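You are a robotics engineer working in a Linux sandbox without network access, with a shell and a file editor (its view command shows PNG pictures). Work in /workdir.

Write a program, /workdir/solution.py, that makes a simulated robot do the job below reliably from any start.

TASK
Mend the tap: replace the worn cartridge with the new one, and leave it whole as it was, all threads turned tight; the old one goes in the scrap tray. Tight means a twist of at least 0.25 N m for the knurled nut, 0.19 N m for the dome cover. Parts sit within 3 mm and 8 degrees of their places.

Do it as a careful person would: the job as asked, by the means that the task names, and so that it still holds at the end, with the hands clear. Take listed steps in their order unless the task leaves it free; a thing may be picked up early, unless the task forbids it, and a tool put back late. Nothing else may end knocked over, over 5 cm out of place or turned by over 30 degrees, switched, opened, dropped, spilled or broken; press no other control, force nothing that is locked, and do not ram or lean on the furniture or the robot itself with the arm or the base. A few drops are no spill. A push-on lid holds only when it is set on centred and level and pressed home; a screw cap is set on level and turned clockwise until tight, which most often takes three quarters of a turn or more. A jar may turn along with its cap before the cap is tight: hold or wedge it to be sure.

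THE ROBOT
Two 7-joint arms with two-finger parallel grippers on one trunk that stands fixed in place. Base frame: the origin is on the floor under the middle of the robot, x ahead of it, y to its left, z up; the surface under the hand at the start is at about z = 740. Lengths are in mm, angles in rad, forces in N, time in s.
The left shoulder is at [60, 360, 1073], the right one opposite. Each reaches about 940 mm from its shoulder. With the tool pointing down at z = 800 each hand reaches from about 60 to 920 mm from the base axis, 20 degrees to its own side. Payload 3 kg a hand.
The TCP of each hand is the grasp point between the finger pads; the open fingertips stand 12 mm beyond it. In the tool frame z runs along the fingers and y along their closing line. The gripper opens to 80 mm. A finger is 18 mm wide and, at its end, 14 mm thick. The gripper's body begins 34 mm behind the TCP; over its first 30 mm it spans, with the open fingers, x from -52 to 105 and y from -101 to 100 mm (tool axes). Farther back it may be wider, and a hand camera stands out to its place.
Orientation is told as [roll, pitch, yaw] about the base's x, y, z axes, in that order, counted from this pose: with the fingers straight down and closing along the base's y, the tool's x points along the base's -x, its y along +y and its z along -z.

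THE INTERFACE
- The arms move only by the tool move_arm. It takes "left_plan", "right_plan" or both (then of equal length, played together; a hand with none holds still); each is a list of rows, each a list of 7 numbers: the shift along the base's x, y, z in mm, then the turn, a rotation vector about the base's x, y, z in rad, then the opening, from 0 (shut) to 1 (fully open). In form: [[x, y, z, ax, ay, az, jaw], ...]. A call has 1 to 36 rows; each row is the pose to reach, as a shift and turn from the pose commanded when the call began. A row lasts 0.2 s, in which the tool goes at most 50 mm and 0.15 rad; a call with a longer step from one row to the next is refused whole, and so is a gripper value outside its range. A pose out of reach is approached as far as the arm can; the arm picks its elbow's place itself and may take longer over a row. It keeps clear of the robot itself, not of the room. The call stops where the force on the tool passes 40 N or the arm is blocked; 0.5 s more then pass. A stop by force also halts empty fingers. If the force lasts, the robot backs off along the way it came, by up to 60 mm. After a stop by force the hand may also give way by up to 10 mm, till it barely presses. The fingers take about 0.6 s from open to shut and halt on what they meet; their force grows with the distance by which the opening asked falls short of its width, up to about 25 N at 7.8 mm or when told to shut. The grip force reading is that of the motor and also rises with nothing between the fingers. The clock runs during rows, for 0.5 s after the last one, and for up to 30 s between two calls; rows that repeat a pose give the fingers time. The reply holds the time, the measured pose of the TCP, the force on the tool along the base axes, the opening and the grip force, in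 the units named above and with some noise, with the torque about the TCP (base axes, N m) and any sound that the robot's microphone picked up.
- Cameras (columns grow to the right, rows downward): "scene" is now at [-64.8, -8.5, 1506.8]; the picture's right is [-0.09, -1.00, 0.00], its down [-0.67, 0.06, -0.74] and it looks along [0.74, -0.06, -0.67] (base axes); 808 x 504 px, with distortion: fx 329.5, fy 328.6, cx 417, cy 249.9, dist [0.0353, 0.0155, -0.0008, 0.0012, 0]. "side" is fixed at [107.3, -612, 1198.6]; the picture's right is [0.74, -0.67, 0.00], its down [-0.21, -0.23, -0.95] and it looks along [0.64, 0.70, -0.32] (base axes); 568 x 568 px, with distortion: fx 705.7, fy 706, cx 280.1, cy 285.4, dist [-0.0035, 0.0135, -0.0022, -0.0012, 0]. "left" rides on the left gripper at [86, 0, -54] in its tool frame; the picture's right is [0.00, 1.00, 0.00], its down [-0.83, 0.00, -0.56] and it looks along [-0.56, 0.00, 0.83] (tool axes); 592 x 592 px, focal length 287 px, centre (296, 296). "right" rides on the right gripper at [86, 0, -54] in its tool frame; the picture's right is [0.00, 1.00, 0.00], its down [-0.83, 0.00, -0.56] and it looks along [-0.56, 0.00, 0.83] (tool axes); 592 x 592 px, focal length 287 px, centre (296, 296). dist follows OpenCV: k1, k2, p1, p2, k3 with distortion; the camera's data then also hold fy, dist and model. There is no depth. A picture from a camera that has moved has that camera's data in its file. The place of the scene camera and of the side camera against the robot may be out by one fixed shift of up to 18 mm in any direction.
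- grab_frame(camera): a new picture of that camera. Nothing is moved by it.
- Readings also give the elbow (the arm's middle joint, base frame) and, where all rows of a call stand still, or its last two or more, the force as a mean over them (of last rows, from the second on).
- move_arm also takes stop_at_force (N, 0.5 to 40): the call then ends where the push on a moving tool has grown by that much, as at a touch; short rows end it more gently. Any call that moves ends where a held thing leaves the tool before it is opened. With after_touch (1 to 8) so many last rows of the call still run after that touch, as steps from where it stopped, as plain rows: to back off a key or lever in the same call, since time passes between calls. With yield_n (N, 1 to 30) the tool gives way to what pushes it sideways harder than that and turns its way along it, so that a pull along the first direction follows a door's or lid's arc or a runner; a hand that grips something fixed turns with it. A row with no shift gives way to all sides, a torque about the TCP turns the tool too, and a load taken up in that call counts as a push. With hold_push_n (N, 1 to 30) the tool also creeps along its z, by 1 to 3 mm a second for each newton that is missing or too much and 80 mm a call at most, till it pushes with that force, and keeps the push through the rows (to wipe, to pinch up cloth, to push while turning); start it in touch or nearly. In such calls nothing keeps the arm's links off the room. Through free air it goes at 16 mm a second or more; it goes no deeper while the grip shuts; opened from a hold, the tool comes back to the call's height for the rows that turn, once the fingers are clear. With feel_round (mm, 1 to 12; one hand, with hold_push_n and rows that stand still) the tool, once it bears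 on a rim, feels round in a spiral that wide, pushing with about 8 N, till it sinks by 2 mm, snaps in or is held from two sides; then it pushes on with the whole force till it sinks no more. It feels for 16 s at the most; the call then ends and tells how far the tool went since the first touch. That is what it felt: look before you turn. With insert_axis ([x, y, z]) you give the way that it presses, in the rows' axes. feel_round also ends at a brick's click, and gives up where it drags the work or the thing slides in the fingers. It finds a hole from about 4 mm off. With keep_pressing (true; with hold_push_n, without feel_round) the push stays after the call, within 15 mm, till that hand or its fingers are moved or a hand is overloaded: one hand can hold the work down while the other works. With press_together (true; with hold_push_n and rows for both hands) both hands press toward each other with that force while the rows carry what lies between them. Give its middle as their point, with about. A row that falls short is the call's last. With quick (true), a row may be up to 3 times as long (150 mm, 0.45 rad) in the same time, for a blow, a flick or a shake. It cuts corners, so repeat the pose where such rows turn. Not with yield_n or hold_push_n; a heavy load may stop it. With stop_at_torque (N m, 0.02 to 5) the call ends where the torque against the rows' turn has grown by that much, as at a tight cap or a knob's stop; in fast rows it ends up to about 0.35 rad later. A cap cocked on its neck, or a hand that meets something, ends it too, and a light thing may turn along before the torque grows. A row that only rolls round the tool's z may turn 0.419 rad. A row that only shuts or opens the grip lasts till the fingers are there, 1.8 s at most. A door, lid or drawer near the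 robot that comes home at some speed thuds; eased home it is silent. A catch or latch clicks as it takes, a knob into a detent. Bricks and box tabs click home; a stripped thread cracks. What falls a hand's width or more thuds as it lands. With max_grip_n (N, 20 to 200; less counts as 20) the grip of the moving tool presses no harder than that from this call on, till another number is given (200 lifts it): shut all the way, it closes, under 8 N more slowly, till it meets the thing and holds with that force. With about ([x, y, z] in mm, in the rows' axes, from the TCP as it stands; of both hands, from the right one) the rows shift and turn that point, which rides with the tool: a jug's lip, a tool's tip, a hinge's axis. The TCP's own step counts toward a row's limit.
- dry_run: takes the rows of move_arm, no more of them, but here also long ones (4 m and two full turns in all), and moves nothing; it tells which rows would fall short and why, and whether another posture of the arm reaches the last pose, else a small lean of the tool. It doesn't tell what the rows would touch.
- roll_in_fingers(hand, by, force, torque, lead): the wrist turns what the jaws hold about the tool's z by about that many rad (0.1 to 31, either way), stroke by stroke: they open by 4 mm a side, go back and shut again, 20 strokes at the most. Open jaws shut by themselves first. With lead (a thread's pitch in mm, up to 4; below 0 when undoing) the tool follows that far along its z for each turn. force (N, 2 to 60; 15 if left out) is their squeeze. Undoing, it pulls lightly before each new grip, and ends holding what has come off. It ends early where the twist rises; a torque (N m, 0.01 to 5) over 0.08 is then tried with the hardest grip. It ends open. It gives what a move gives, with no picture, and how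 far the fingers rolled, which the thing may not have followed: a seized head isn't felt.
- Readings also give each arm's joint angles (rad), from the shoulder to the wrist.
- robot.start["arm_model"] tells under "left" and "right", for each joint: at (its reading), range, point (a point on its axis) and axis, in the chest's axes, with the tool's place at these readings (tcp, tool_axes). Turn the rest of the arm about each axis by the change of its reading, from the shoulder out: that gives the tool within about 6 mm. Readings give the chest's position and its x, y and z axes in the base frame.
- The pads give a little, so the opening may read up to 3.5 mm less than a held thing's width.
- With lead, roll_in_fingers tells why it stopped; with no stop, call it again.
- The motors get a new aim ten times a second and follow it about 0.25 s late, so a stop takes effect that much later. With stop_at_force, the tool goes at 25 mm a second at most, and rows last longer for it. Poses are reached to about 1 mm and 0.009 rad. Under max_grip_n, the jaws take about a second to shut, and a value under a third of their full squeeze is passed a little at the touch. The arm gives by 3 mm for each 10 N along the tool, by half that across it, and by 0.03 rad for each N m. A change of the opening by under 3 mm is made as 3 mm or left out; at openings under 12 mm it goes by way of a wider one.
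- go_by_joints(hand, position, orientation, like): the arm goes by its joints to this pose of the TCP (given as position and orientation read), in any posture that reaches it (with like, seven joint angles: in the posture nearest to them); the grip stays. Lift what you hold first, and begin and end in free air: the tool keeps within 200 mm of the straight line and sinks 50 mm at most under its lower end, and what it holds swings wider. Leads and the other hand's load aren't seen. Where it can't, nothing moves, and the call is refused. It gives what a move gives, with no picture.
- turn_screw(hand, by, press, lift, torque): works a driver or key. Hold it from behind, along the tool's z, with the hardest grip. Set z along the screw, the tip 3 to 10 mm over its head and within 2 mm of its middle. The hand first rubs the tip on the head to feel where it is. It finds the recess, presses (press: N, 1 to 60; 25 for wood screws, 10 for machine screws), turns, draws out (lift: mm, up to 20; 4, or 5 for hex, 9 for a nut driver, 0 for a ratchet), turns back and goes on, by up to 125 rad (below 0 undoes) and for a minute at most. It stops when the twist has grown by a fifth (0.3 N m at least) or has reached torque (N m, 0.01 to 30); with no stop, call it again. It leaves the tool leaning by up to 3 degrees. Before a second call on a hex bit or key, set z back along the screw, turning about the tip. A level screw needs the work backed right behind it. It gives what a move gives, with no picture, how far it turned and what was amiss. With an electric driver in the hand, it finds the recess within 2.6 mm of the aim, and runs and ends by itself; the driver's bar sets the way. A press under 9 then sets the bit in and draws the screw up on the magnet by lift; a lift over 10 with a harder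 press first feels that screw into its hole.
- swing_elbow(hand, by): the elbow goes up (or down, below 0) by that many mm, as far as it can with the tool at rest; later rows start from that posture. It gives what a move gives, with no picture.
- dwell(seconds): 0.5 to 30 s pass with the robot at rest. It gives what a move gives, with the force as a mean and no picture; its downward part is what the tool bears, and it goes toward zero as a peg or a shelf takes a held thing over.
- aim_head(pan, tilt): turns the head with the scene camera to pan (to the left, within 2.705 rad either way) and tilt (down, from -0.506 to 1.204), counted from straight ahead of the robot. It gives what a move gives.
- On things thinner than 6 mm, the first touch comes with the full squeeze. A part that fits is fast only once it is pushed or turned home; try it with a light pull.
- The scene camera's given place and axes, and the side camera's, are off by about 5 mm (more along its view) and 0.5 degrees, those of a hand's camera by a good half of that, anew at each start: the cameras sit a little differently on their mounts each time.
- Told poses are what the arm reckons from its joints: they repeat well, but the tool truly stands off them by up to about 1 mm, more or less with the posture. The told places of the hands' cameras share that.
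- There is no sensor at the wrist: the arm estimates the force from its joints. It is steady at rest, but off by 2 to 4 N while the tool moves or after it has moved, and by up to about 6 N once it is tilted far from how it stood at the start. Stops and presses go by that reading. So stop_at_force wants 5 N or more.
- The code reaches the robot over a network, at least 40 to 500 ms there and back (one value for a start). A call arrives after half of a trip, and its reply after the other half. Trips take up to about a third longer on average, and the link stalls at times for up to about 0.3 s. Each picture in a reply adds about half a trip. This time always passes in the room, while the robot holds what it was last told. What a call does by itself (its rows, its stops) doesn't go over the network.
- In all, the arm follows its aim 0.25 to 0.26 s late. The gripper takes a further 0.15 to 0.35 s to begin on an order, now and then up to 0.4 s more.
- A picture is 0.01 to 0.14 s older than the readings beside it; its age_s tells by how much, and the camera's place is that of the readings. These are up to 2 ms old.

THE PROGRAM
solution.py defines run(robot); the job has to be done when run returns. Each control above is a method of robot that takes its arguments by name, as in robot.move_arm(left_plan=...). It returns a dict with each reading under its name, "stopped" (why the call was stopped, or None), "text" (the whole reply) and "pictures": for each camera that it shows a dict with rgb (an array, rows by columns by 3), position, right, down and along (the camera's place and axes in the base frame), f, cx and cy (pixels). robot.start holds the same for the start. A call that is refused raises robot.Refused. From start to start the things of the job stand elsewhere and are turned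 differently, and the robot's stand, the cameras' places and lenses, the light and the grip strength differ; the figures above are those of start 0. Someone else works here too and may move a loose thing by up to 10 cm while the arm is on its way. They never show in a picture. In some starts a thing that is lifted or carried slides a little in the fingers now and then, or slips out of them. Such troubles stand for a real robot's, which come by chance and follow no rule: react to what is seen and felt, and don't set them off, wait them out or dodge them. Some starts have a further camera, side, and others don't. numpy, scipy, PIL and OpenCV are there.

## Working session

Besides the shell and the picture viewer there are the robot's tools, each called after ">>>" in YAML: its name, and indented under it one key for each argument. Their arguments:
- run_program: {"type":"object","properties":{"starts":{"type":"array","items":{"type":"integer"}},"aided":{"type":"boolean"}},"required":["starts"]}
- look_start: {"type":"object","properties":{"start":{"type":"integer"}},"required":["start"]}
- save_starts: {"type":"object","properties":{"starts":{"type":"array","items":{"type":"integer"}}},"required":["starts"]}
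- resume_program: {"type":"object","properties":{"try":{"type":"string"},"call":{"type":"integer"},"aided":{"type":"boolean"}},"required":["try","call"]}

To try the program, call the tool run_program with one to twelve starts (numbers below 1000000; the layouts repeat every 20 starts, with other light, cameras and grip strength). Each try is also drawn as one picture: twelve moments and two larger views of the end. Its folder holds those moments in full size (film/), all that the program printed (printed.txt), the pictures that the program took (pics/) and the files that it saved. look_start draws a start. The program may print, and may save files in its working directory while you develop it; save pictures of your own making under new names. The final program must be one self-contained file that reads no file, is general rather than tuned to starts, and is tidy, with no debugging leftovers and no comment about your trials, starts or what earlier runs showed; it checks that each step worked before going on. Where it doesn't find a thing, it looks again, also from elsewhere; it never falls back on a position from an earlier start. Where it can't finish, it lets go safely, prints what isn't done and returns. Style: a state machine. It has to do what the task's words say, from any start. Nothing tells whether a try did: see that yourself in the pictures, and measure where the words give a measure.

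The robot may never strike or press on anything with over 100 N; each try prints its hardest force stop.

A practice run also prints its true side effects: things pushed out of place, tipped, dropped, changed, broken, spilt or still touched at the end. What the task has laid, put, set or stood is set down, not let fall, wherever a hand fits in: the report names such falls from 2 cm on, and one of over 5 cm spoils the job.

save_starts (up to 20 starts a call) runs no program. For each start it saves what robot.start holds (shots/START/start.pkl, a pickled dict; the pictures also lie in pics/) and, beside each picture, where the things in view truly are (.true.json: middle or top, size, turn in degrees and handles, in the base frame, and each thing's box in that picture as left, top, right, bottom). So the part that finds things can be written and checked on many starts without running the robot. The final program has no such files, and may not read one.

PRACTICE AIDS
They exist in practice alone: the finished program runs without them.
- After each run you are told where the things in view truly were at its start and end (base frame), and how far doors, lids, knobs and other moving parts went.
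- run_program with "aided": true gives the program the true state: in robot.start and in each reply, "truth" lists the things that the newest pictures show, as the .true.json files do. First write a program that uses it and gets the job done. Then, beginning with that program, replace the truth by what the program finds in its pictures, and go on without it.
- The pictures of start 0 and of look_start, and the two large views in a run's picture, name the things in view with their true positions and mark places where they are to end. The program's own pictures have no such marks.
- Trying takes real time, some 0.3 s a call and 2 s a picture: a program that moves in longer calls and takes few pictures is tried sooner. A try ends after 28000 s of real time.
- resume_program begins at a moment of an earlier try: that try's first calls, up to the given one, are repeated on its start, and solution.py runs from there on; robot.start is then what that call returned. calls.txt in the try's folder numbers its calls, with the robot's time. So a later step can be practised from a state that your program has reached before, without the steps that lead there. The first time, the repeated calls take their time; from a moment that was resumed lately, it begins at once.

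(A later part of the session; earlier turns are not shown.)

```bash
cd /workdir && cat src/p2_sight.py
```

```text
# --------------------------------------------------------------------- sight

# Materials by their tint, which is (log R/G, log G/B) less that of the board.
MATERIALS = {
    'beige': lambda u, v: (abs(u - 0.04) < 0.2) & (abs(v - 0.04) < 0.2),
    'oak': lambda u, v: (u > 0.02) & (u < 0.35) & (v > 0.07) & (v < 0.35),
    'blue': lambda u, v: (u < -0.25) & (v < -0.42),
    'red': lambda u, v: (u > 0.25) & (v < 0.08),
}
HAND_COVERS_FROM_ROW = 530


def grain_of(image, blur):
    """Each pixel's edge direction as a complex number of twice its angle; small where no edge is."""
    red, green, blue = cv2.split(cv2.GaussianBlur(image, (0, 0), blur))
    doubled, power = 0, (0.02 / (0.5 + blur)) ** 2
    for channel in ((red + green + blue) / 3, red - green, green - blue):
        gx, gy = (cv2.Sobel(channel, cv2.CV_32F, *order) / 8 for order in ((1, 0), (0, 1)))
        doubled, power = doubled + (gy - 1j * gx) ** 2, power + gx * gx + gy * gy
    return doubled / power


class View:
    """A picture with its camera.  `mount` corrects the camera's told place and axes."""

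    def __init__(self, picture, on_hand, mount=np.zeros(6), board_tint=np.zeros(2)):
        self.rgb = np.asarray(picture['rgb'])
        self.told = Pose(np.array(picture['position'], float),
                         Rotation.from_matrix(np.c_[picture['right'], picture['down'],
                                                    picture['along']]).as_matrix())
        self.focal = np.array([picture['f'], picture.get('fy', picture['f'])])
        self.centre = np.array([picture['cx'], picture['cy']])
        self.distortion = picture.get('dist')
        rows, columns = self.rgb.shape[:2]
        self.size = np.array([columns, HAND_COVERS_FROM_ROW if on_hand else rows])
        smooth = cv2.GaussianBlur(self.rgb.astype(np.float32), (0, 0), 0.7)
        self.lab = cv2.cvtColor(smooth / 255, cv2.COLOR_RGB2Lab)
        self.log = np.log(smooth + 8)
        self.tint = cv2.GaussianBlur(-np.diff(self.log, axis=2), (0, 0), 0.8) - board_tint
        self.grains = {}
        self.remount(mount)

    def remount(self, mount):
        self.camera = self.told.times(Pose(mount[:3], Rotation.from_rotvec(mount[3:]).as_matrix()))

    def project(self, points):
        local = self.camera.inward(points)
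        flat = local[..., :2] / np.maximum(local[..., 2:], 1.0)
        if self.distortion is not None:
            k1, k2, p1, p2, k3 = self.distortion
            x, y = flat[..., :1], flat[..., 1:]
            r2 = np.minimum(x * x + y * y, 4.0)
            flat = flat * (1 + r2 * (k1 + r2 * (k2 + r2 * k3))) + np.concatenate(
                [2 * p1 * x * y + p2 * (r2 + 2 * x * x), p1 * (r2 + 2 * y * y) + 2 * p2 * x * y], -1)
        return flat * self.focal + self.centre

    def project_edges(self, points, tangents):
        pixels = self.project(points)
        along = self.project(points + 0.1 * tangents) - pixels
        return pixels, along / (np.linalg.norm(along, axis=-1, keepdims=True) + 1e-9)

    def shows(self, pixels, margin=0):
        return ((pixels >= margin) & (pixels <= self.size - 1 - margin)).all(-1)

    def sample(self, image, pixels):
        index = np.rint(np.clip(pixels, 0, self.size - 1)).astype(int)
        return image[index[..., 1], index[..., 0]]

    def made_of(self, material, points):
        pixels = self.project(points)
        tint = self.sample(self.tint, pixels)
        return MATERIALS[material](tint[..., 0], tint[..., 1]) & self.shows(pixels)

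    def usual_tint(self, points):
        """The tint of the brighter half of these points."""
        pixels = self.project(points)
        pixels = pixels[self.shows(pixels)]
        if len(pixels) < 20:
            return np.zeros(2)
        light = self.sample(self.log, pixels).sum(1)
        return np.median(self.sample(self.tint, pixels)[light >= np.median(light)], axis=0)

    def grain(self, blur):
        blur = round(max(blur, 0.5) * 2) / 2
        if blur not in self.grains:
            self.grains[blur] = grain_of(self.log, blur)
        return self.grains[blur]

    def nearest_edges(self, points, tangents, reach):
        """Where the picture has an edge across each model point: place, normal, weight."""
        pixels, along = self.project_edges(points, tangents)
        normals = along[:, ::-1] * [1, -1]
        steps = span(reach + 1, 0.5)
        profile = 0
        for side in (-1.5, 0.0, 1.5):
            probes = (pixels + side * along)[:, None] + steps[:, None] * normals[:, None]
            probes = np.clip(probes, -10, 2000).astype(np.float32)
            profile = profile + cv2.remap(self.lab, probes[..., 0], probes[..., 1], cv2.INTER_LINEAR) / 3
        slope = np.linalg.norm((profile[:, 2:] - profile[:, :-2]) * [1, 1.5, 1.5], axis=2)
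        before, here, after, steps = slope[:, :-2], slope[:, 1:-1], slope[:, 2:], steps[2:-2]
        merit = ((here >= before) & (here > after)) * np.minimum(here, 12) * np.exp(-(steps / reach) ** 2)
        best = merit.argmax(1)
        a, b, c = (values[np.arange(len(best)), best] for values in (before, here, after))
        offset = steps[best] + np.clip(0.25 * (a - c) / np.minimum(a - 2 * b + c, -1e-6), -0.5, 0.5)
        found = (merit.max(1) > 0) & (b > 1.0) & self.shows(pixels, reach + 2)
        return pixels + offset[:, None] * normals, normals, found * np.minimum(b / 6, 1)


def skin_match(view, shape, positions, axes):
    """The share of a shape's coloured points that look right, for each position."""
    shares = [view.made_of(material, positions[:, None] + points[:, :3] @ axes.T).mean(1)
              for material, points in shape.skins]
    return np.mean(shares, axis=0) if shares else np.ones(len(positions))


def edge_match(view, shape, positions, axes, blur):
    """How well the picture's edges run along the shape's, up to 1, for each position."""
    pixels, along = view.project_edges(positions[:, None] + shape.edges[:, :3] @ axes.T,
                                       shape.edges[:, 3:] @ axes.T)
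    direction = (along[..., 0] - 1j * along[..., 1]) ** 2
    return ((view.sample(view.grain(blur), pixels) * direction).real * view.shows(pixels)).mean(1)


def match(view, shape, pose):
    """Edge and colour match of a shape at one pose."""
    shape, place = shape.seen_from(pose.inward(view.camera.position)), pose.position[None]
    return (float(edge_match(view, shape, place, pose.axes, 0.5)[0]),
            float(skin_match(view, shape, place, pose.axes)[0]))


def sweep(views, shape, positions, rotations, step, count=1):
    """The best few of all these poses of a shape; the positions lie `step` apart."""
    middle, scored = positions.mean(0), []
    for axes in rotations:
        likely, score = positions, np.zeros(len(positions))
        for view in views:
            seen = shape.seen_from(Pose(middle, axes).inward(view.camera.position))
            blur = 0.4 * step * view.focal[0] / np.linalg.norm(middle - view.camera.position)
            skin = skin_match(view, seen, likely, axes)
            keep = skin >= 0.6 * skin.max()
            likely = likely[keep]
            score = score[keep] + edge_match(view, seen, likely, axes, blur) + 0.4 * skin[keep]
        scored += [(score[i], likely[i], axes) for i in np.argsort(-score)[:20 * count]]
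    best = []
    for _, position, axes in sorted(scored, key=lambda entry: -entry[0]):
        if all(np.linalg.norm(position - pose.position) > 4 * step for pose in best):
            best.append(Pose(position, axes))
            if len(best) == count:
                break
    return best


def adjust(layout, spread, reaches=(5, 4, 3, 2, 2)):
    """Robust least squares on edges.

    layout(change) yields (view, edges, pose) for a change of the unknowns, and
    `spread` tells how far each unknown may be off.  Returns the best change.
    """
    spread = np.asarray(spread, float)
    free = np.eye(len(spread))[spread > 0] * spread
    state = np.zeros(len(free))
    for reach in reaches:
        targets = [view.nearest_edges(pose.outward(edges[:, :3]), edges[:, 3:] @ pose.axes.T, reach)
                   for view, edges, pose in layout(state @ free)]

        def misses(values):
            return np.concatenate([((view.project(pose.outward(edges[:, :3])) - places) * normals).sum(1)
                                   for (view, edges, pose), (places, normals, _)
                                   in zip(layout(values @ free), targets)])

        miss = misses(state)
        slopes = np.stack([(misses(state + nudge) - miss) * 1e3 for nudge in 1e-3 * np.eye(len(free))], 1)
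        trust = np.concatenate([target[2] for target in targets])
        step = np.zeros(len(free))
        for _ in range(6):
            weight = trust * np.clip(1 - ((miss + slopes @ step) / max(0.8 * reach, 1.5)) ** 2, 0, 1) ** 2
            step = -np.linalg.solve(slopes.T @ (slopes * weight[:, None]) + np.eye(len(free)),
                                    slopes.T @ (weight * miss) + state)
        state = state + step
    return state @ free


def refine(views, shape, pose, spread):
    """The pose near this one at which the shape fits the pictures best."""
    seen = [(view, shape.seen_from(pose.inward(view.camera.position)).edges) for view in views]
    return pose.nudged(adjust(lambda change: [(*pair, pose.nudged(change)) for pair in seen], spread))


def calibrate(views, shape, pose, height_spread):
    """From several views of one thing: the camera's mount and the thing's pose."""
    edges = [shape.seen_from(pose.inward(view.camera.position)).edges for view in views]

    def layout(change):
        for view, seen in zip(views, edges):
            view.remount(change[6:])
            yield view, seen, pose.nudged(change)

    change = adjust(layout, [5, 5, height_spread, 0, 0, 0.05] + [3] * 3 + [0.005] * 3,
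                    reaches=(12, 10, 8, 6, 4, 3, 2, 2))
    for view in views:
        view.remount(change[6:])
    return change[6:], pose.nudged(change)


def all_yaws(step, within=np.pi, about=0.0):
    return [turned(about + yaw) for yaw in span(within, step)]


def find_flat(view, shape, centre, half, step, rotations, height_spread=0.3, count=3):
    """The best (match, pose) of a shape that stands at the centre's height, or None."""
    positions = centre + lattice(span(half, step), span(half, step))
    positions = positions[view.shows(view.project(positions + shape.edges[:, 2].mean() * UP))]
    if not len(positions):
        return None
    spread = [step + 2, step + 2, height_spread, 0, 0, 0.1 * (len(rotations) > 1)]
    found = []
    for pose in sweep([view], shape, positions, rotations, step, count):
        pose = refine([view], shape, pose, spread)
        found.append((match(view, shape, pose), pose))
    return best_of(found)


def find_rectangles(view, material, length, width, centre, half, count):
    """Poses of the level rectangles of this size and material that stand out best round a point."""
    cell = 3.0
    steps, reach = span(half, cell), span(np.hypot(length, width) / 2 + 2 * cell, cell)
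    points = centre + lattice(steps, steps)
    pixels = view.project(points).reshape(len(steps), -1, 2)
    plan = cv2.remap(view.log, np.clip(pixels, -10, 2000).astype(np.float32), None, cv2.INTER_LINEAR)
    grain = grain_of(plan, 1.0) * view.shows(pixels, 3)
    colour = view.made_of(material, points).reshape(grain.shape).astype(np.float32)
    best, yaws = np.zeros(grain.shape), np.zeros(grain.shape)
    for yaw in np.arange(0, np.pi, 0.05):
        local = abs(lattice(reach, reach) @ turned(yaw)).reshape(len(reach), -1, 3)
        past_end, past_side = local[..., 0] - length / 2, local[..., 1] - width / 2
        sides, ends = (abs(past_side) < cell) & (past_end < 0), (abs(past_end) < cell) & (past_side < 0)
        inside = (past_end < 0) & (past_side < 0)
        along = (grain * np.exp(-2j * yaw)).real.astype(np.float32)
        score = (cv2.filter2D(along, -1, (sides / sides.sum() - ends / ends.sum()) / 2)
                 + 0.3 * cv2.filter2D(colour, -1, inside / inside.sum()))
        yaws[score > best] = yaw
        best = np.maximum(best, score)
    best, found = best.ravel(), []
    while len(found) < count and best.max() > 0.35:
        top = best.argmax()
        found.append(Pose(points[top], turned(yaws.ravel()[top])))
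        best[np.linalg.norm(points - points[top], axis=1) < 30] = 0
    return found


def best_of(found):
    found = [entry for entry in found if entry]
    return max(found, key=lambda entry: entry[0][0] + 0.4 * entry[0][1]) if found else None


def find_tap(view, stack, centre, half):
    """The best (match, pose) of the tap within `half` of this point on the board, or None."""
    shape, found = tap_shape(stack), []
    for block in find_rectangles(view, 'oak', 140, 200, centre + BLOCK_HEIGHT * UP, half + 130, 3):
        for yaw in (block.yaw, block.yaw + np.pi):
            axis = at_height(block.position - 15 * heading(yaw), centre[2])
            found.append(find_flat(view, shape, axis, 21, 3.0, all_yaws(0.04, 0.08, yaw), 4, 2))
    return best_of(found)


def track_tap(view, stack, last):
    """The tap's pose if it is about where it was, else None."""
    shape = tap_shape(stack)
    found = find_flat(view, shape, last.position, 6, 1.0, all_yaws(0.02, 0.08, last.yaw), count=1)
    return found[1] if found and found[0][0] > 0.4 else None


def find_tray(view, centre, half):
    """The tray's pose within `half` of this point on the board, or None."""
    found = best_of(
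        find_flat(view, TRAY, at_height(rim.position, centre[2]), 9, 3.0, all_yaws(0.05, 0.1, rim.yaw), count=1)
        for rim in find_rectangles(view, 'red', 128, 108, centre + TRAY_HEIGHT * UP, half + 90, 3))
    return found[1] if found and min(found[0]) > 0.35 else None


def find_standing(view, part, centre, half):
    """The pose of a part that stands upright within `half` of this point, or None."""
    found = find_flat(view, part.shape, centre, half, 2.0, [np.eye(3)])
    if not found or found[0][0] < (0.4 if part.shape.skins else 0.55) or found[0][1] < 0.4:
        return None
    if not part.key:
        return found[1]
    return refine([view], part.whole, keyed([view], part, found[1]), [1, 1, 0.3, 0, 0, 0.05])


def keyed(views, part, pose):
    """A part's pose, turned about its own axis to where its handle or lug is seen."""
    return sweep(views, part.key, pose.position[None], [pose.axes @ turn for turn in all_yaws(0.035)], 0.7)[0]


def find_resting(view, part, ground):
    """Where a part seems to stand, lie or be upside down on these points: its middles, the likeliest first."""
    shape, found = part.all_round.raised(-part.middle), []
    ground = ground[view.shows(view.project(ground), 10)]
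    for tilt, yaws in ((0.0, [0.0]), (np.pi, [0.0]), (np.pi / 2, span(np.pi, 0.2))):
        lift = -(shape.cloud @ pitched(tilt).T)[:, 2].min()
        rotations = [turned(yaw) @ pitched(tilt) for yaw in yaws]
        for pose in sweep([view], shape, ground + lift * UP, rotations, 3.0, 2) if len(ground) else ():
            pose = refine([view], shape, pose, [4, 4, 2, 0.1, 0.1, 0.1])
            found.append((*match(view, shape, pose), pose.position))
    middles = []
    for edges, colour, middle in sorted(found, key=lambda entry: -entry[0]):
        if edges > 0.4 and colour > 0.3 and all(apart(middle, other) > 30 for other in middles):
            middles.append(middle)
    return middles


def find_askew(views, part, middles):
    """The (edge match, pose) of a part in any attitude with its middle at one of these points."""
    shape, found = part.all_round.raised(-part.middle), []
    rotations = [turned(yaw) @ pitched(tilt) for tilt in np.linspace(0, np.pi, 17)
                 for yaw in np.linspace(0, 2 * np.pi, 1 + int(31 * np.sin(tilt)), endpoint=False)]
    for rotations in ([axes for axes in rotations if axes[2, 2] > 0], [axes for axes in rotations if axes[2, 2] <= 0]):
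        for pose in sweep(views, shape, middles, rotations, 3.0, 2):
            pose = refine(views, shape, pose, [3, 3, 3, 0.1, 0.1, 0.1])
            found.append((np.mean([match(view, shape, pose)[0] for view in views]), pose.along(-part.middle)))
    quality, pose = max(found, key=lambda entry: entry[0])
    return quality, keyed(views, part, pose) if part.key else pose


def recheck(view, shape, pose):
    """The pose of a thing if it is still within a few millimetres of this one, else None."""
    found = find_flat(view, Shape(shape.edges, shape.solids), pose.position, 5, 1.0, [pose.axes], count=1)
    return found[1] if found and found[0][0] > 0.35 else None


def find_held(view, part, hand, expected):
    """A held part's pose in the hand's frame, or None.  It may have slid or tipped."""
    near_axis = np.hypot(*part.whole.edges[:, :2].T) < 40
    shape = Shape(part.whole.edges[near_axis], part.whole.solids).raised(-part.grip)
    pivot, best = hand.times(expected).along(part.grip).position, None
    for aside, down, lean in ((3, 3, 0.0), (12, 12 + part.height - part.grip, 0.42)):
        slides = lattice(span(aside, 1.0), span(1, 1.0), np.arange(-down, aside + 1)) @ hand.axes.T
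        rotations = [hand.axes @ pitched(angle) @ expected.axes for angle in span(lean, 0.07)]
        pose, = sweep([view], shape, pivot + slides, rotations, 1.0)
        pose = refine([view], shape, pose, [2, 2, 2, 0.02, 0.02, 0.05 * bool(part.key)])
        quality = match(view, shape, pose)[0]
        if best is None or quality > best[0] + 0.08:
            best = quality, pose
        if quality > 0.7:
            break
    return best[1].along(-part.grip).seen_from(hand) if best[0] > 0.3 else None
```

```bash
cd /workdir && cat src/p3_arm.py
```

```text
# ---------------------------------------------------------------------- arms

FULL_OPENING = 80.0
FINGERTIP = 12.0            # beyond the TCP
CAMERA_BEHIND = 86.0        # the hand's x axis points from its camera to its fingers
EASY_REACH = 780.0          # from the shoulder, with the tool pointing down


def hand_axes(yaw, lean=0.0, spin=0.0):
    """The hand's z points to its wrist; a positive lean brings its camera up, spin is about its z."""
    return Rotation.from_euler('ZYZ', [yaw, lean, spin]).as_matrix()


def hand_boxes(opening):
    """The left half of a hand as boxes, each by two corners: body, camera, finger and fingertip."""
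    inside = opening / 2
    return np.array([[(-60, 0, 34), (52, 101, 260)], [(-100, 0, 46), (-60, 50, 130)],
                     [(-10, inside, 8), (10, inside + 24, 34)],
                     [(-9, inside, -FINGERTIP), (9, inside + 15, 8)]])


def hand_depth(lean):
    """How far the lowest point of a leaning hand lies under its TCP."""
    boxes = hand_boxes(0)
    return float((boxes[:, :, 0] * np.sin(lean) - boxes[:, :1, 2] * np.cos(lean)).max())


def clearance(obstacles, hand, opening):
    """The least gap between a hand at this pose and a cloud of points."""
    local = hand.inward(obstacles)
    local[:, 1] = abs(local[:, 1])
    return float(min(np.linalg.norm(local - np.clip(local, low, high), axis=1).min(initial=100)
                     for low, high in hand_boxes(opening)))


@dataclass(eq=False)
class Stance:
    """A pose of the hand, by its TCP and its angles."""
    point: np.ndarray
    yaw: float
    lean: float = 0.0


class Arm:
    """One arm with its camera.  It keeps track of the pose that was last commanded."""

    def __init__(self, robot, side):
        self.robot, self.side, self.reply = robot, side, robot.start
        model = robot.start['arm_model'][side]
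        self.shoulder = (np.array(robot.start['chest position'])
                         + np.array(model['point'][0]) @ np.array(robot.start['chest axes']))
        low, high = model['range'][-1]
        self.wrist_middle = np.sign(model['axis'][-1][2]) * (low + high) / 2
        self.wrist_play = (high - low) / 2 - 0.25
        self.opening_asked = FULL_OPENING
        self.lean = self.spin = 0.0
        self.mount, self.board_tint, self.calibrated = np.zeros(6), np.zeros(2), False
        self.outer_side = np.sign(self.shoulder[1])
        self.adopt_pose()

    def reading(self, name):
        return np.array(self.reply[f'{self.side}_{name}'], float)

    @property
    def pose(self):
        return Pose(self.reading('position'), Rotation.from_euler('xyz', self.reading('orientation')).as_matrix())

    @property
    def opening(self):
        return float(self.reading('opening'))

    @property
    def push(self):
        """The upward force on the tool."""
        return float(self.reading('force')[2])

    @property
    def twist(self):
        return float(self.reading('moment')[2])

    def heard(self, *sounds):
        return any(f'heard: {sound}' in self.reply['text'] for sound in sounds)

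    def adopt_pose(self):
        self.aim = self.pose
        closing = (self.aim.axes @ turned(-self.spin))[:, 1]
        self.yaw = self.wrist_yaw(np.arctan2(-closing[0], closing[1]), self.aim.position)

    def easy_yaw(self, point):
        """The yaw in the middle of what the wrist allows over this point."""
        return np.arctan2(*(point - self.shoulder)[1::-1]) + self.wrist_middle

    def wrist_yaw(self, yaw, point):
        middle = self.easy_yaw(point)
        return middle + wrapped(yaw - middle)

    def stretch(self, point):
        return apart(point, self.shoulder)

    def rows(self, poses):
        return [[*map(float, pose.position - self.aim.position),
                 *map(float, Rotation.from_matrix(pose.axes @ self.aim.axes.T).as_rotvec()),
                 self.opening_asked / FULL_OPENING] for pose in poses]

    def way(self, to, angles, step, turn):
        """The poses on the straight way to a point and to these angles of the hand, and each one's turn."""
        first = np.array([self.yaw, self.lean, self.spin])
        astray = Rotation.from_matrix(hand_axes(*first).T @ self.aim.axes).as_rotvec()
        angle = abs(angles - first).sum() + np.linalg.norm(astray)
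        count = int(max(1, np.ceil(np.linalg.norm(to - self.aim.position) / step), np.ceil(angle / turn - 0.05)))
        return [Pose(self.aim.position + share * (to - self.aim.position),
                     hand_axes(*(first + share * (angles - first)))
                     @ Rotation.from_rotvec((1 - share) * astray).as_matrix())
                for share in np.arange(1, count + 1) / count], angle / count

    def can_reach(self, stance, via_height):
        """Whether the hand can come down on a stance from that height."""
        point, yaw, lean = stance.point, stance.yaw, stance.lean
        if abs(yaw - self.easy_yaw(point)) > self.wrist_play or self.stretch(point) > EASY_REACH + 20:
            return False
        poses = self.way(at_height(point, via_height), np.array([yaw, 0.0, 0.0]), 400, 1.0)[0]
        poses += [Pose(poses[-1].position, hand_axes(yaw, lean)), Pose(point, hand_axes(yaw, lean))]
        return 'every row is in reach' in self.robot.dry_run(**{f'{self.side}_plan': self.rows(poses)})['text']

    def move(self, to=None, yaw=None, lean=None, spin=None, opening=None, step=35.0, turn=0.12, rest=0, **options):
        """Go straight to a pose; what is left out stays.  Returns why the move was stopped, or None."""
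        to = self.aim.position if to is None else np.array(to, float)
        angles = np.array([old if new is None else new
                           for old, new in ((self.yaw, yaw), (self.lean, lean), (self.spin, spin))])
        if opening is not None:
            self.opening_asked = float(np.clip(opening, 0, FULL_OPENING))
        poses, turn = self.way(to, angles, step, turn)
        poses += poses[-1:] * rest
        self.yaw, self.lean, self.spin = angles
        per_call = int(min(36, 3.0 / max(turn, 0.01)))
        for first in range(0, len(poses), per_call):
            batch = poses[first:first + per_call]
            self.reply = self.robot.move_arm(**{f'{self.side}_plan': self.rows(batch)}, **options)
            self.aim = batch[-1]
            if self.reply['stopped']:
                self.adopt_pose()
                if 'left the tool' in self.reply['stopped']:
                    raise Slip(f'a part has slipped out of the {self.side} hand')
                return self.reply['stopped']
        return None

    def shift(self, dz, **options):
        return self.move(self.aim.position + dz * UP, **options)

    def go(self, to=None, yaw=None, **options):
        """Move through free air, and check that the hand got there."""
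        to = self.aim.position if to is None else to
        yaw = self.yaw if yaw is None else yaw
        for allowed in (1.5, 4.0, 4.0):
            if self.move(to, yaw, **options):
                break
            if np.linalg.norm(self.pose.position - to) < allowed:
                return
            self.adopt_pose()
        raise Trouble(f'the {self.side} hand did not get where it should')

    def set_fingers(self, opening, **options):
        self.move(opening=opening, rest=1, **options)

    def feel_in(self, radius):
        """Feel round under a light push till the held part sinks in."""
        self.reply = self.robot.move_arm(**{f'{self.side}_plan': self.rows([self.aim] * 4)},
                                         hold_push_n=8, feel_round=radius)
        self.adopt_pose()

    def look(self):
        picture = self.robot.grab_frame(camera=self.side)['pictures'][self.side]
        return View(picture, True, self.mount, self.board_tint)
```

```bash
cd /workdir && sed -n 1,450p src/p4_job.py
```

```text
# ------------------------------------------------------------------- the job

class State(Enum):
    FIND_TAP = auto()
    MEASURE = auto()
    FIND_KIT = auto()
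    CHOOSE = auto()
    TAKE_OFF = auto()
    PUT_DOWN = auto()
    CHECK_PLACE = auto()
    PICK_UP = auto()
    SEAT = auto()
    FASTEN = auto()
    RECOVER = auto()
    GIVE_UP = auto()
    WITHDRAW = auto()
    END = auto()


MENDED = [NEW, NUT, DOME, LEVER]
TRAVEL_HEIGHT = 200.0       # of the TCP above the board: the fingers clear the lever
MOST_LEAN = 0.85            # of a hand that works on the board
STROKE = 2.4                # one turn of the wrist on a thread
TWIST_MARGIN = 1.4          # a measured twist has to be so many times what is asked for
FAILURES_ALLOWED = 5        # of one step with one part
STEPS_ALLOWED = 150


class Job:
    def __init__(self, robot):
        self.robot = robot
        self.arms = [Arm(robot, 'left'), Arm(robot, 'right')]
        self.board = TABLE_HEIGHT + BOARD_THICKNESS
        self.tap = self.tray = None
        self.stack = [WORN, NUT, DOME, LEVER]       # what is on the tap, from the bottom up
        self.loose = {}                             # where the other parts were last known to be
        self.fastened = set()
        self.scrapped = False
        self.part = None                            # the part being worked on
        self.held = None                            # its pose in the hand, while it is held
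        self.spot = None                            # where it is to be put down; None for the tray
        self.astray = False                         # it has not yet been seen in a proper place
        self.slipped = False

    def run(self, state=State.FIND_TAP):
        failures, steps = Counter(), 0
        while state is not State.END:
            steps += 1
            try:
                state = getattr(self, state.name.lower())()
            except (Trouble, self.robot.Refused) as trouble:
                print(f'{state.name}: {trouble}')
                self.slipped |= isinstance(trouble, Slip)
                failures[state, self.part] += 1
                if state in (State.GIVE_UP, State.WITHDRAW):
                    state = State.END
                else:
                    state = State.RECOVER if failures[state, self.part] <= FAILURES_ALLOWED else State.GIVE_UP
            if state is State.CHOOSE and steps > STEPS_ALLOWED:
                state = State.GIVE_UP
        self.report()

    def report(self):
        missing = [f'the {part.name} is not fast in its place' for part in MENDED if part not in self.fastened]
        if not self.scrapped:
            missing.append('the worn cartridge is not in the scrap tray')
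        print('Not done: ' + '; '.join(missing) + '.' if missing else 'The tap is mended.')

    # ---- the lie of the land

    def in_tray(self, points):
        return (abs(self.tray.inward(points)[..., :2]) < TRAY.edges[:, :2].max(0)).all(-1)

    def ground(self, points):
        """These points, set on what lies under them: block, tray, board or table."""
        x, y, _ = self.tap.inward(points).T
        height = np.select([(abs(x - 15) < 70) & (abs(y) < 100),
                            self.in_tray(points) if self.tray else False,
                            (abs(x - 70) < 160) & (abs(y) < 440)],
                           [BLOCK_HEIGHT, TRAY_FLOOR, 0.0], -BOARD_THICKNESS)
        return points * [1, 1, 0] + np.multiply.outer(self.board + height, UP)

    def obstacles(self, without=None):
        """Points all over what a hand could run into."""
        clouds = [self.tap.outward(np.vstack([tap_shape(self.stack).cloud, SURROUNDINGS]))]
        if self.tray:
            clouds.append(self.tray.outward(TRAY.cloud))
        clouds += [pose.outward(part.whole.cloud) for part, pose in self.loose.items() if part is not without]
        return np.vstack(clouds)

    def seat_pose(self, part):
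        return self.tap.along(part.seat)

    def stands_on_board(self, pose):
        return pose.tilt < 0.01 and abs(pose.position[2] - self.board) < 2

    # ---- moving about

    @property
    def travel_height(self):
        hanging = -self.held.outward(self.part.whole.cloud)[:, 2].min() if self.held else 0.0
        return self.board + max(TRAVEL_HEIGHT, hanging + 165)

    def rise(self):
        arm = self.arm
        if arm.aim.position[2] < self.travel_height:
            arm.go(at_height(arm.aim.position, self.travel_height), step=25)

    def travel(self, point, yaw, opening=None):
        """Up, across and down to an upright pose at or above the travel height."""
        self.rise()
        self.arm.go(at_height(point, max(point[2], self.travel_height)), yaw, lean=0.0, opening=opening)
        if self.held:
            self.check_grip()

    def hover(self, stance, above, opening=None):
        """Bring the hand over a stance, leaning as it will there."""
        self.travel(stance.point, stance.yaw, opening)
        if abs(stance.lean) > 0.2:
            self.arm.go(lean=stance.lean)
        self.arm.go(stance.point + above * UP, lean=stance.lean, step=25)

    def feel_down(self, point, step, force):
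        """Lower the TCP toward a point; True if the hand comes to stand on something first."""
        for _ in range(4):
            if not self.arm.move(point, step=step, stop_at_force=force):
                return False
            if self.is_blocked():
                break
        return True

    def is_blocked(self):
        """After a stop by force: whether the hand really stands on something."""
        arm = self.arm
        height = arm.pose.position[2]
        arm.shift(-2.5, step=1.5)
        blocked = arm.pose.position[2] > height - 1.0
        arm.shift(2.5 if blocked else 0.0)
        return blocked

    def rest_place(self, arm):
        return np.array([400.0, arm.shoulder[1] * 1.35, self.board + 340])

    def use(self, arm):
        """Make this the working arm; the other one goes out of its way."""
        for other in self.arms:
            if other is not arm and apart(other.aim.position, self.rest_place(other)) > 10:
                self.arm = other
                self.travel(self.rest_place(other), 0.0)
        self.arm = arm

    def nearest_arm(self, point):
        return min(self.arms, key=lambda arm: arm.stretch(point))

    def best_stance(self, options, opening, floor):
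        """Of these pairs of a cost and a stance over a floor, the best that has room and is in reach."""
        arm, ranked = self.arm, []
        obstacles = self.obstacles(self.part)
        obstacles = obstacles[obstacles[:, 2] > floor + 2]
        for cost, stance in options:
            stance.yaw = arm.wrist_yaw(stance.yaw, stance.point)
            axes = hand_axes(stance.yaw, stance.lean)
            room = min(clearance(obstacles, Pose(stance.point + above * UP, axes), opening)
                       for above in (0, 30, 60, 100, 150))
            if room > 3:
                ranked.append((cost + 4 * abs(stance.yaw - 0.5 * arm.easy_yaw(stance.point)) - min(room, 25),
                               stance))
        ranked.sort(key=lambda entry: entry[0])
        return next((stance for _, stance in ranked[:80] if arm.can_reach(stance, self.travel_height)), None)

    # ---- looking

    def look_down(self, point, ahead=CAMERA_BEHIND, higher=0.0, yaw=None):
        """A view of a point from above, with the TCP `ahead` of it (86 puts the camera right over it)."""
        arm, obstacles = self.arm, self.obstacles()
        height = self.travel_height + higher
        wanted = arm.yaw if yaw is None else yaw
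        options = []
        for turn in span(np.pi, 0.3):
            option = arm.wrist_yaw(wanted + turn, point)
            place = at_height(point, height) + ahead * heading(option)
            beyond = max(0.0, arm.stretch(place) - EASY_REACH + 10)
            place = place + beyond * at_height(arm.shoulder - place, 0) / arm.stretch(place)
            if clearance(obstacles, Pose(place, hand_axes(option)), FULL_OPENING) > 8:
                options.append((abs(option - wanted) + beyond / 10, Stance(place, option)))
        for _, stance in sorted(options, key=lambda entry: entry[0]):
            if arm.can_reach(stance, height):
                self.travel(stance.point, stance.yaw)
                return arm.look() if arm.board_tint.any() else self.white_balanced(self.tap.position)
        raise Trouble('no place to look from is in reach')

    def white_balanced(self, near):
        """A view in which the board beside this point sets the camera's idea of colours."""
        view = self.arm.look()
        tint = view.usual_tint(near + lattice(np.arange(-200, 60, 10), span(420, 10)))
        self.arm.board_tint = self.arm.board_tint + tint
        view.tint -= tint
        return view

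    def look_at_tap(self, yaw=None):
        """Bring the tap's pose up to date, and return the view."""
        for _ in range(3):
            view = self.look_down(self.tap.position, 70, yaw=yaw)
            pose = track_tap(view, self.stack, self.tap)
            if pose:
                self.tap = Pose(at_height(pose.position, self.board), pose.axes)
                return view
            found = find_tap(self.look_down(self.tap.position, 0, 100), self.stack, self.tap.position, 150)
            if found and found[0][0] > 0.4:
                self.tap = Pose(at_height(found[1].position, self.board), found[1].axes)
        raise Trouble('the tap does not look as it should')

    def reach_for(self, point):
        """Change to the other arm if this point is too far for the working one to look at."""
        if not self.held and self.arm.stretch(point) > EASY_REACH + 60:
            self.use(self.nearest_arm(point))

    def search_points(self, last):
        """Where to look for a thing: its last place, then all over the board."""
        points = self.tap.outward(np.vstack([lattice((70,), (-110, 110, -330, 330)),
                                             lattice((-20, 190), (-150, 150))]))
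        if last is None:
            return list(points)
        return [last.position] + sorted(points, key=lambda point: apart(point, last.position))

    def behind_tap(self, view, points):
        """Whether the camera's lines of sight to these points pass through the tap."""
        shares = np.linspace(0, 1, 40)[:, None, None]
        probes = self.tap.inward(points + shares * (view.camera.position - points))
        return ((np.hypot(probes[..., 0], probes[..., 1]) < 28) & (probes[..., 2] < 150)).any(0)

    def locate(self, part):
        """Find a loose part, and measure its pose."""
        pose = next(filter(None, self.sightings(part, self.loose.get(part))), None)
        if pose is None:
            raise Trouble(f'the {part.name} is not to be found')
        self.loose[part] = pose
        return pose

    def sightings(self, part, last):
        """Tries at finding a loose part, the likeliest first; each gives its pose or None."""
        if last and apart(last.position, self.tap.position) < 90:
            yield self.measure_askew(part, self.seat_pose(part).along(part.middle).position, 54)
        if last and last.tilt < 0.3:
            yield self.measure_standing(part, last.position)
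        for point in self.search_points(last):
            self.reach_for(point)
            view = self.look_down(point, 0, 40)
            ground = self.ground(point + lattice(span(190, 3), span(190, 3)))
            for middle in find_resting(view, part, ground[~self.behind_tap(view, ground)])[:2]:
                yield self.measure_standing(part, middle)
                yield self.measure_askew(part, self.ground(middle) + 6 * UP, 30)

    def measure_standing(self, part, point):
        """The pose of a part that stands upright near this point, measured from straight above; or None."""
        for _ in range(3):
            self.reach_for(point)
            view = self.look_down(point)
            pose = find_standing(view, part, self.ground(point), 120)
            if pose is None or self.behind_tap(view, pose.position[None])[0]:
                break
            point = pose.position
            if apart(point, view.camera.position) < 14 and abs(self.ground(point) - point)[2] < 2:
                return pose
        return None

    def measure_askew(self, part, point, higher):
        """The pose of a part in any attitude near this point or somewhat higher, seen from two sides; or None."""
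        self.reach_for(point)
        toward_tap = np.arctan2(*(self.tap.position - point)[1::-1])
        yaw = toward_tap if 20 < apart(point, self.tap.position) < 200 else self.arm.easy_yaw(point)
        views = [self.look_down(point, 20, yaw=yaw + turn) for turn in (-1.1, 1.1)]
        quality, pose = find_askew(views, part, point + lattice(span(15, 3), span(15, 3), np.arange(0, higher, 3)))
        return pose if quality > 0.5 else None

    def locate_tray(self):
        for point in self.search_points(self.tray):
            for _ in range(2):
                self.reach_for(point)
                pose = find_tray(self.look_down(point, 20, 30), at_height(point, self.board), 250)
                if pose is None:
                    break
                self.tray, seen_at = pose, point
                point = pose.position
                if apart(point, seen_at) < 120:
                    return
        raise Trouble('the scrap tray is not to be found')

    def free_spot(self, part, arms):
        """A clear place on the board that these arms reach, seen to be bare."""
        obstacles = self.obstacles(part)
        room = HANDLE_LENGTH + 10 if part is LEVER else part.radius + 40
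        points = self.tap.outward(lattice(np.arange(0, 170, 20), span(340, 20)))
        points = [point for point in points
                  if np.hypot(*(obstacles - point)[:, :2].T).min() > room
                  and abs(self.tap.inward(point)[1]) > 160
                  and not (self.tray and self.in_tray(point))
                  and all(arm.stretch(point) < EASY_REACH - 20 for arm in arms)]
        busy = self.tray.position if self.tray else self.tap.position
        points.sort(key=lambda point: apart(point, self.tap.position) - 0.3 * apart(point, busy)
                    + 0.5 * max(arm.stretch(point) for arm in arms))
        view = None
        for point in points:
            patch = point + np.vstack([ring(radius, 0, 24)[:, :3] for radius in (8, 20, 32, 44)])
            if not (view and apart(point, view.camera.position) < 170
                    and view.shows(view.project(patch), 5).all()):
                view = self.look_down(point, 20, 20)
            if view.made_of('beige', patch).mean() > 0.97:
                return point
        raise Trouble('there is no free place on the board')

    # ---- states: getting to know the place

    def find_tap(self):
        for view in self.first_views():
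            centre = np.array([600.0, 0.0, self.board])
            view.tint -= view.usual_tint(centre + lattice(span(200, 10), span(450, 10)))
            guess = find_tap(view, self.stack, centre, 380)
            if guess is None or guess[0][0] < 0.3:
                continue
            self.use(self.nearest_arm(guess[1].position))
            self.travel(at_height(guess[1].position, self.board + 310), 0.0, FULL_OPENING)
            found = find_tap(self.white_balanced(guess[1].position), self.stack, guess[1].position, 150)
            if found and found[0][0] > 0.45:
                self.tap = found[1]
                return State.MEASURE
        raise Trouble('the tap is not to be found')

    def first_views(self):
        """Views to search for the tap in: from where the cameras are, then from over the table."""
        for arm in self.arms:
            yield arm.look()
        yield View(self.robot.grab_frame(camera='scene')['pictures']['scene'], False)
        for point in lattice((620, 480), (150, -150, 400, -400), (self.board + 380,)):
            self.use(self.nearest_arm(point))
            self.travel(point, 0.0, FULL_OPENING)
            yield self.arm.look()

    def calibrate_camera(self, height_spread):
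        """Find how the working arm's camera sits, by looking at the tap from all round."""
        arm, views = self.arm, []
        middle = arm.easy_yaw(self.tap.position)
        self.look_down(self.tap.position, 0, 110, yaw=middle)
        views.append(self.white_balanced(self.tap.position))
        found = find_tap(views[0], self.stack, self.tap.position, 120)
        if not found or found[0][0] < 0.4:
            raise Trouble('the tap does not look as it should')
        for turn in (1.8, 0.6, -0.6, -1.8):
            self.travel(at_height(found[1].position, self.board + 230) + 40 * heading(middle + turn)
                        - max(0.0, arm.stretch(self.tap.position) - 720) * heading(middle - arm.wrist_middle),
                        middle + turn)
            views.append(arm.look())
        self.fit_camera(views, found[1], height_spread)
        return views

    def fit_camera(self, views, pose, height_spread):
        shape = tap_shape(self.stack)
        self.arm.mount, self.tap = calibrate(views, shape, Pose(at_height(pose.position, self.board), pose.axes)
                                             if height_spread < 1 else pose, height_spread)
        if np.median([match(view, shape, self.tap)[0] for view in views]) < 0.5:
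            raise Trouble('the views of the tap do not agree')
        self.arm.calibrated = True

    def measure(self):
        """Calibrate the camera on the tap, and feel how high the board is."""
        views = self.calibrate_camera(10)
        self.board = self.tap.position[2]
        spot = self.free_spot(NUT, [self.arm]) + FINGERTIP * UP
        stance = self.best_stance([(0, Stance(spot, yaw)) for yaw in span(np.pi, 0.2)], 0, self.board)
        if stance is None:
            raise Trouble('there is no room to feel for the board')
        self.hover(stance, 14, opening=0)
        if not self.feel_down(spot - 12 * UP, 1.0, 6):
            raise Trouble('the board is not where it seemed to be')
        self.board = self.arm.pose.position[2] - FINGERTIP
        self.arm.shift(30, opening=FULL_OPENING)
        self.fit_camera(views, self.tap, 0.3)
        return State.FIND_KIT

    def find_kit(self):
        self.locate(NEW)
        self.locate_tray()
        return State.CHOOSE

    def choose(self):
        """Decide which part is next."""
        if self.astray:
            return State.CHECK_PLACE
        if WORN in self.stack:
            self.part = self.stack[-1]
            return State.TAKE_OFF
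        if self.stack and self.stack[-1] not in self.fastened:
            self.part = self.stack[-1]
            return State.FASTEN
        if not self.scrapped or len(self.stack) < len(MENDED):
            self.part = MENDED[len(self.stack)] if self.scrapped else WORN
            return State.PICK_UP
        return State.WITHDRAW

    def choose_arm(self, start):
        """Take the arm for the part at this point.  True if it also reaches where the part is to go."""
        def stretch(arm):
            goal = self.tray_point(arm) if self.part is WORN else self.tap.position
            return max(arm.stretch(start), arm.stretch(goal))

        able = [arm for arm in self.arms if stretch(arm) < EASY_REACH]
        self.use(min(able, key=lambda arm: stretch(arm) - 30 * arm.calibrated, default=self.nearest_arm(start)))
        if not self.arm.calibrated and self.arm.stretch(self.tap.position) < EASY_REACH + 60:
            self.calibrate_camera(0.3)
        return bool(able)

    def tray_point(self, arm):
        """A place on the tray's floor: its middle, or a little nearer where that is far from this arm."""
        middle = self.tray.position
        nearer = np.clip(arm.stretch(middle) - EASY_REACH + 30, 0, 20)
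        return self.ground(middle + nearer * unit(at_height(arm.shoulder - middle, 0)))

    def choose_spot(self, one_arm):
        """Where the part is to be put down: the tray, a place aside, or one for the other arm to go on from."""
        if not one_arm:
            return self.free_spot(self.part, self.arms)
        return None if self.part is WORN else self.free_spot(self.part, [self.arm])

    # ---- holding

    @property
    def foot(self):
        """The middle of the held part's foot."""
        return self.arm.pose.outward(self.held.position)

    def grip(self, **options):
        """Shut the fingers on the part."""
        self.arm.set_fingers(0, **options)
        if abs(self.arm.opening - self.part.width + 0.5) > 3.5:
            self.let_go()
            raise Trouble(f'the fingers did not close on the {self.part.name}')

    def let_go(self):
        self.arm.set_fingers(max(self.part.width, self.arm.opening) + 12)
        self.held = None

    def check_grip(self):
        thinnest = 2 * min(outer for _, outer, _, _ in self.part.shape.solids)
        if self.arm.opening < thinnest - 5:
            raise Slip(f'the {self.part.name} is no longer in the fingers')

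    def look_at_held(self):
        """Measure how the part sits in the fingers; True if it sits well enough to be fitted."""
```

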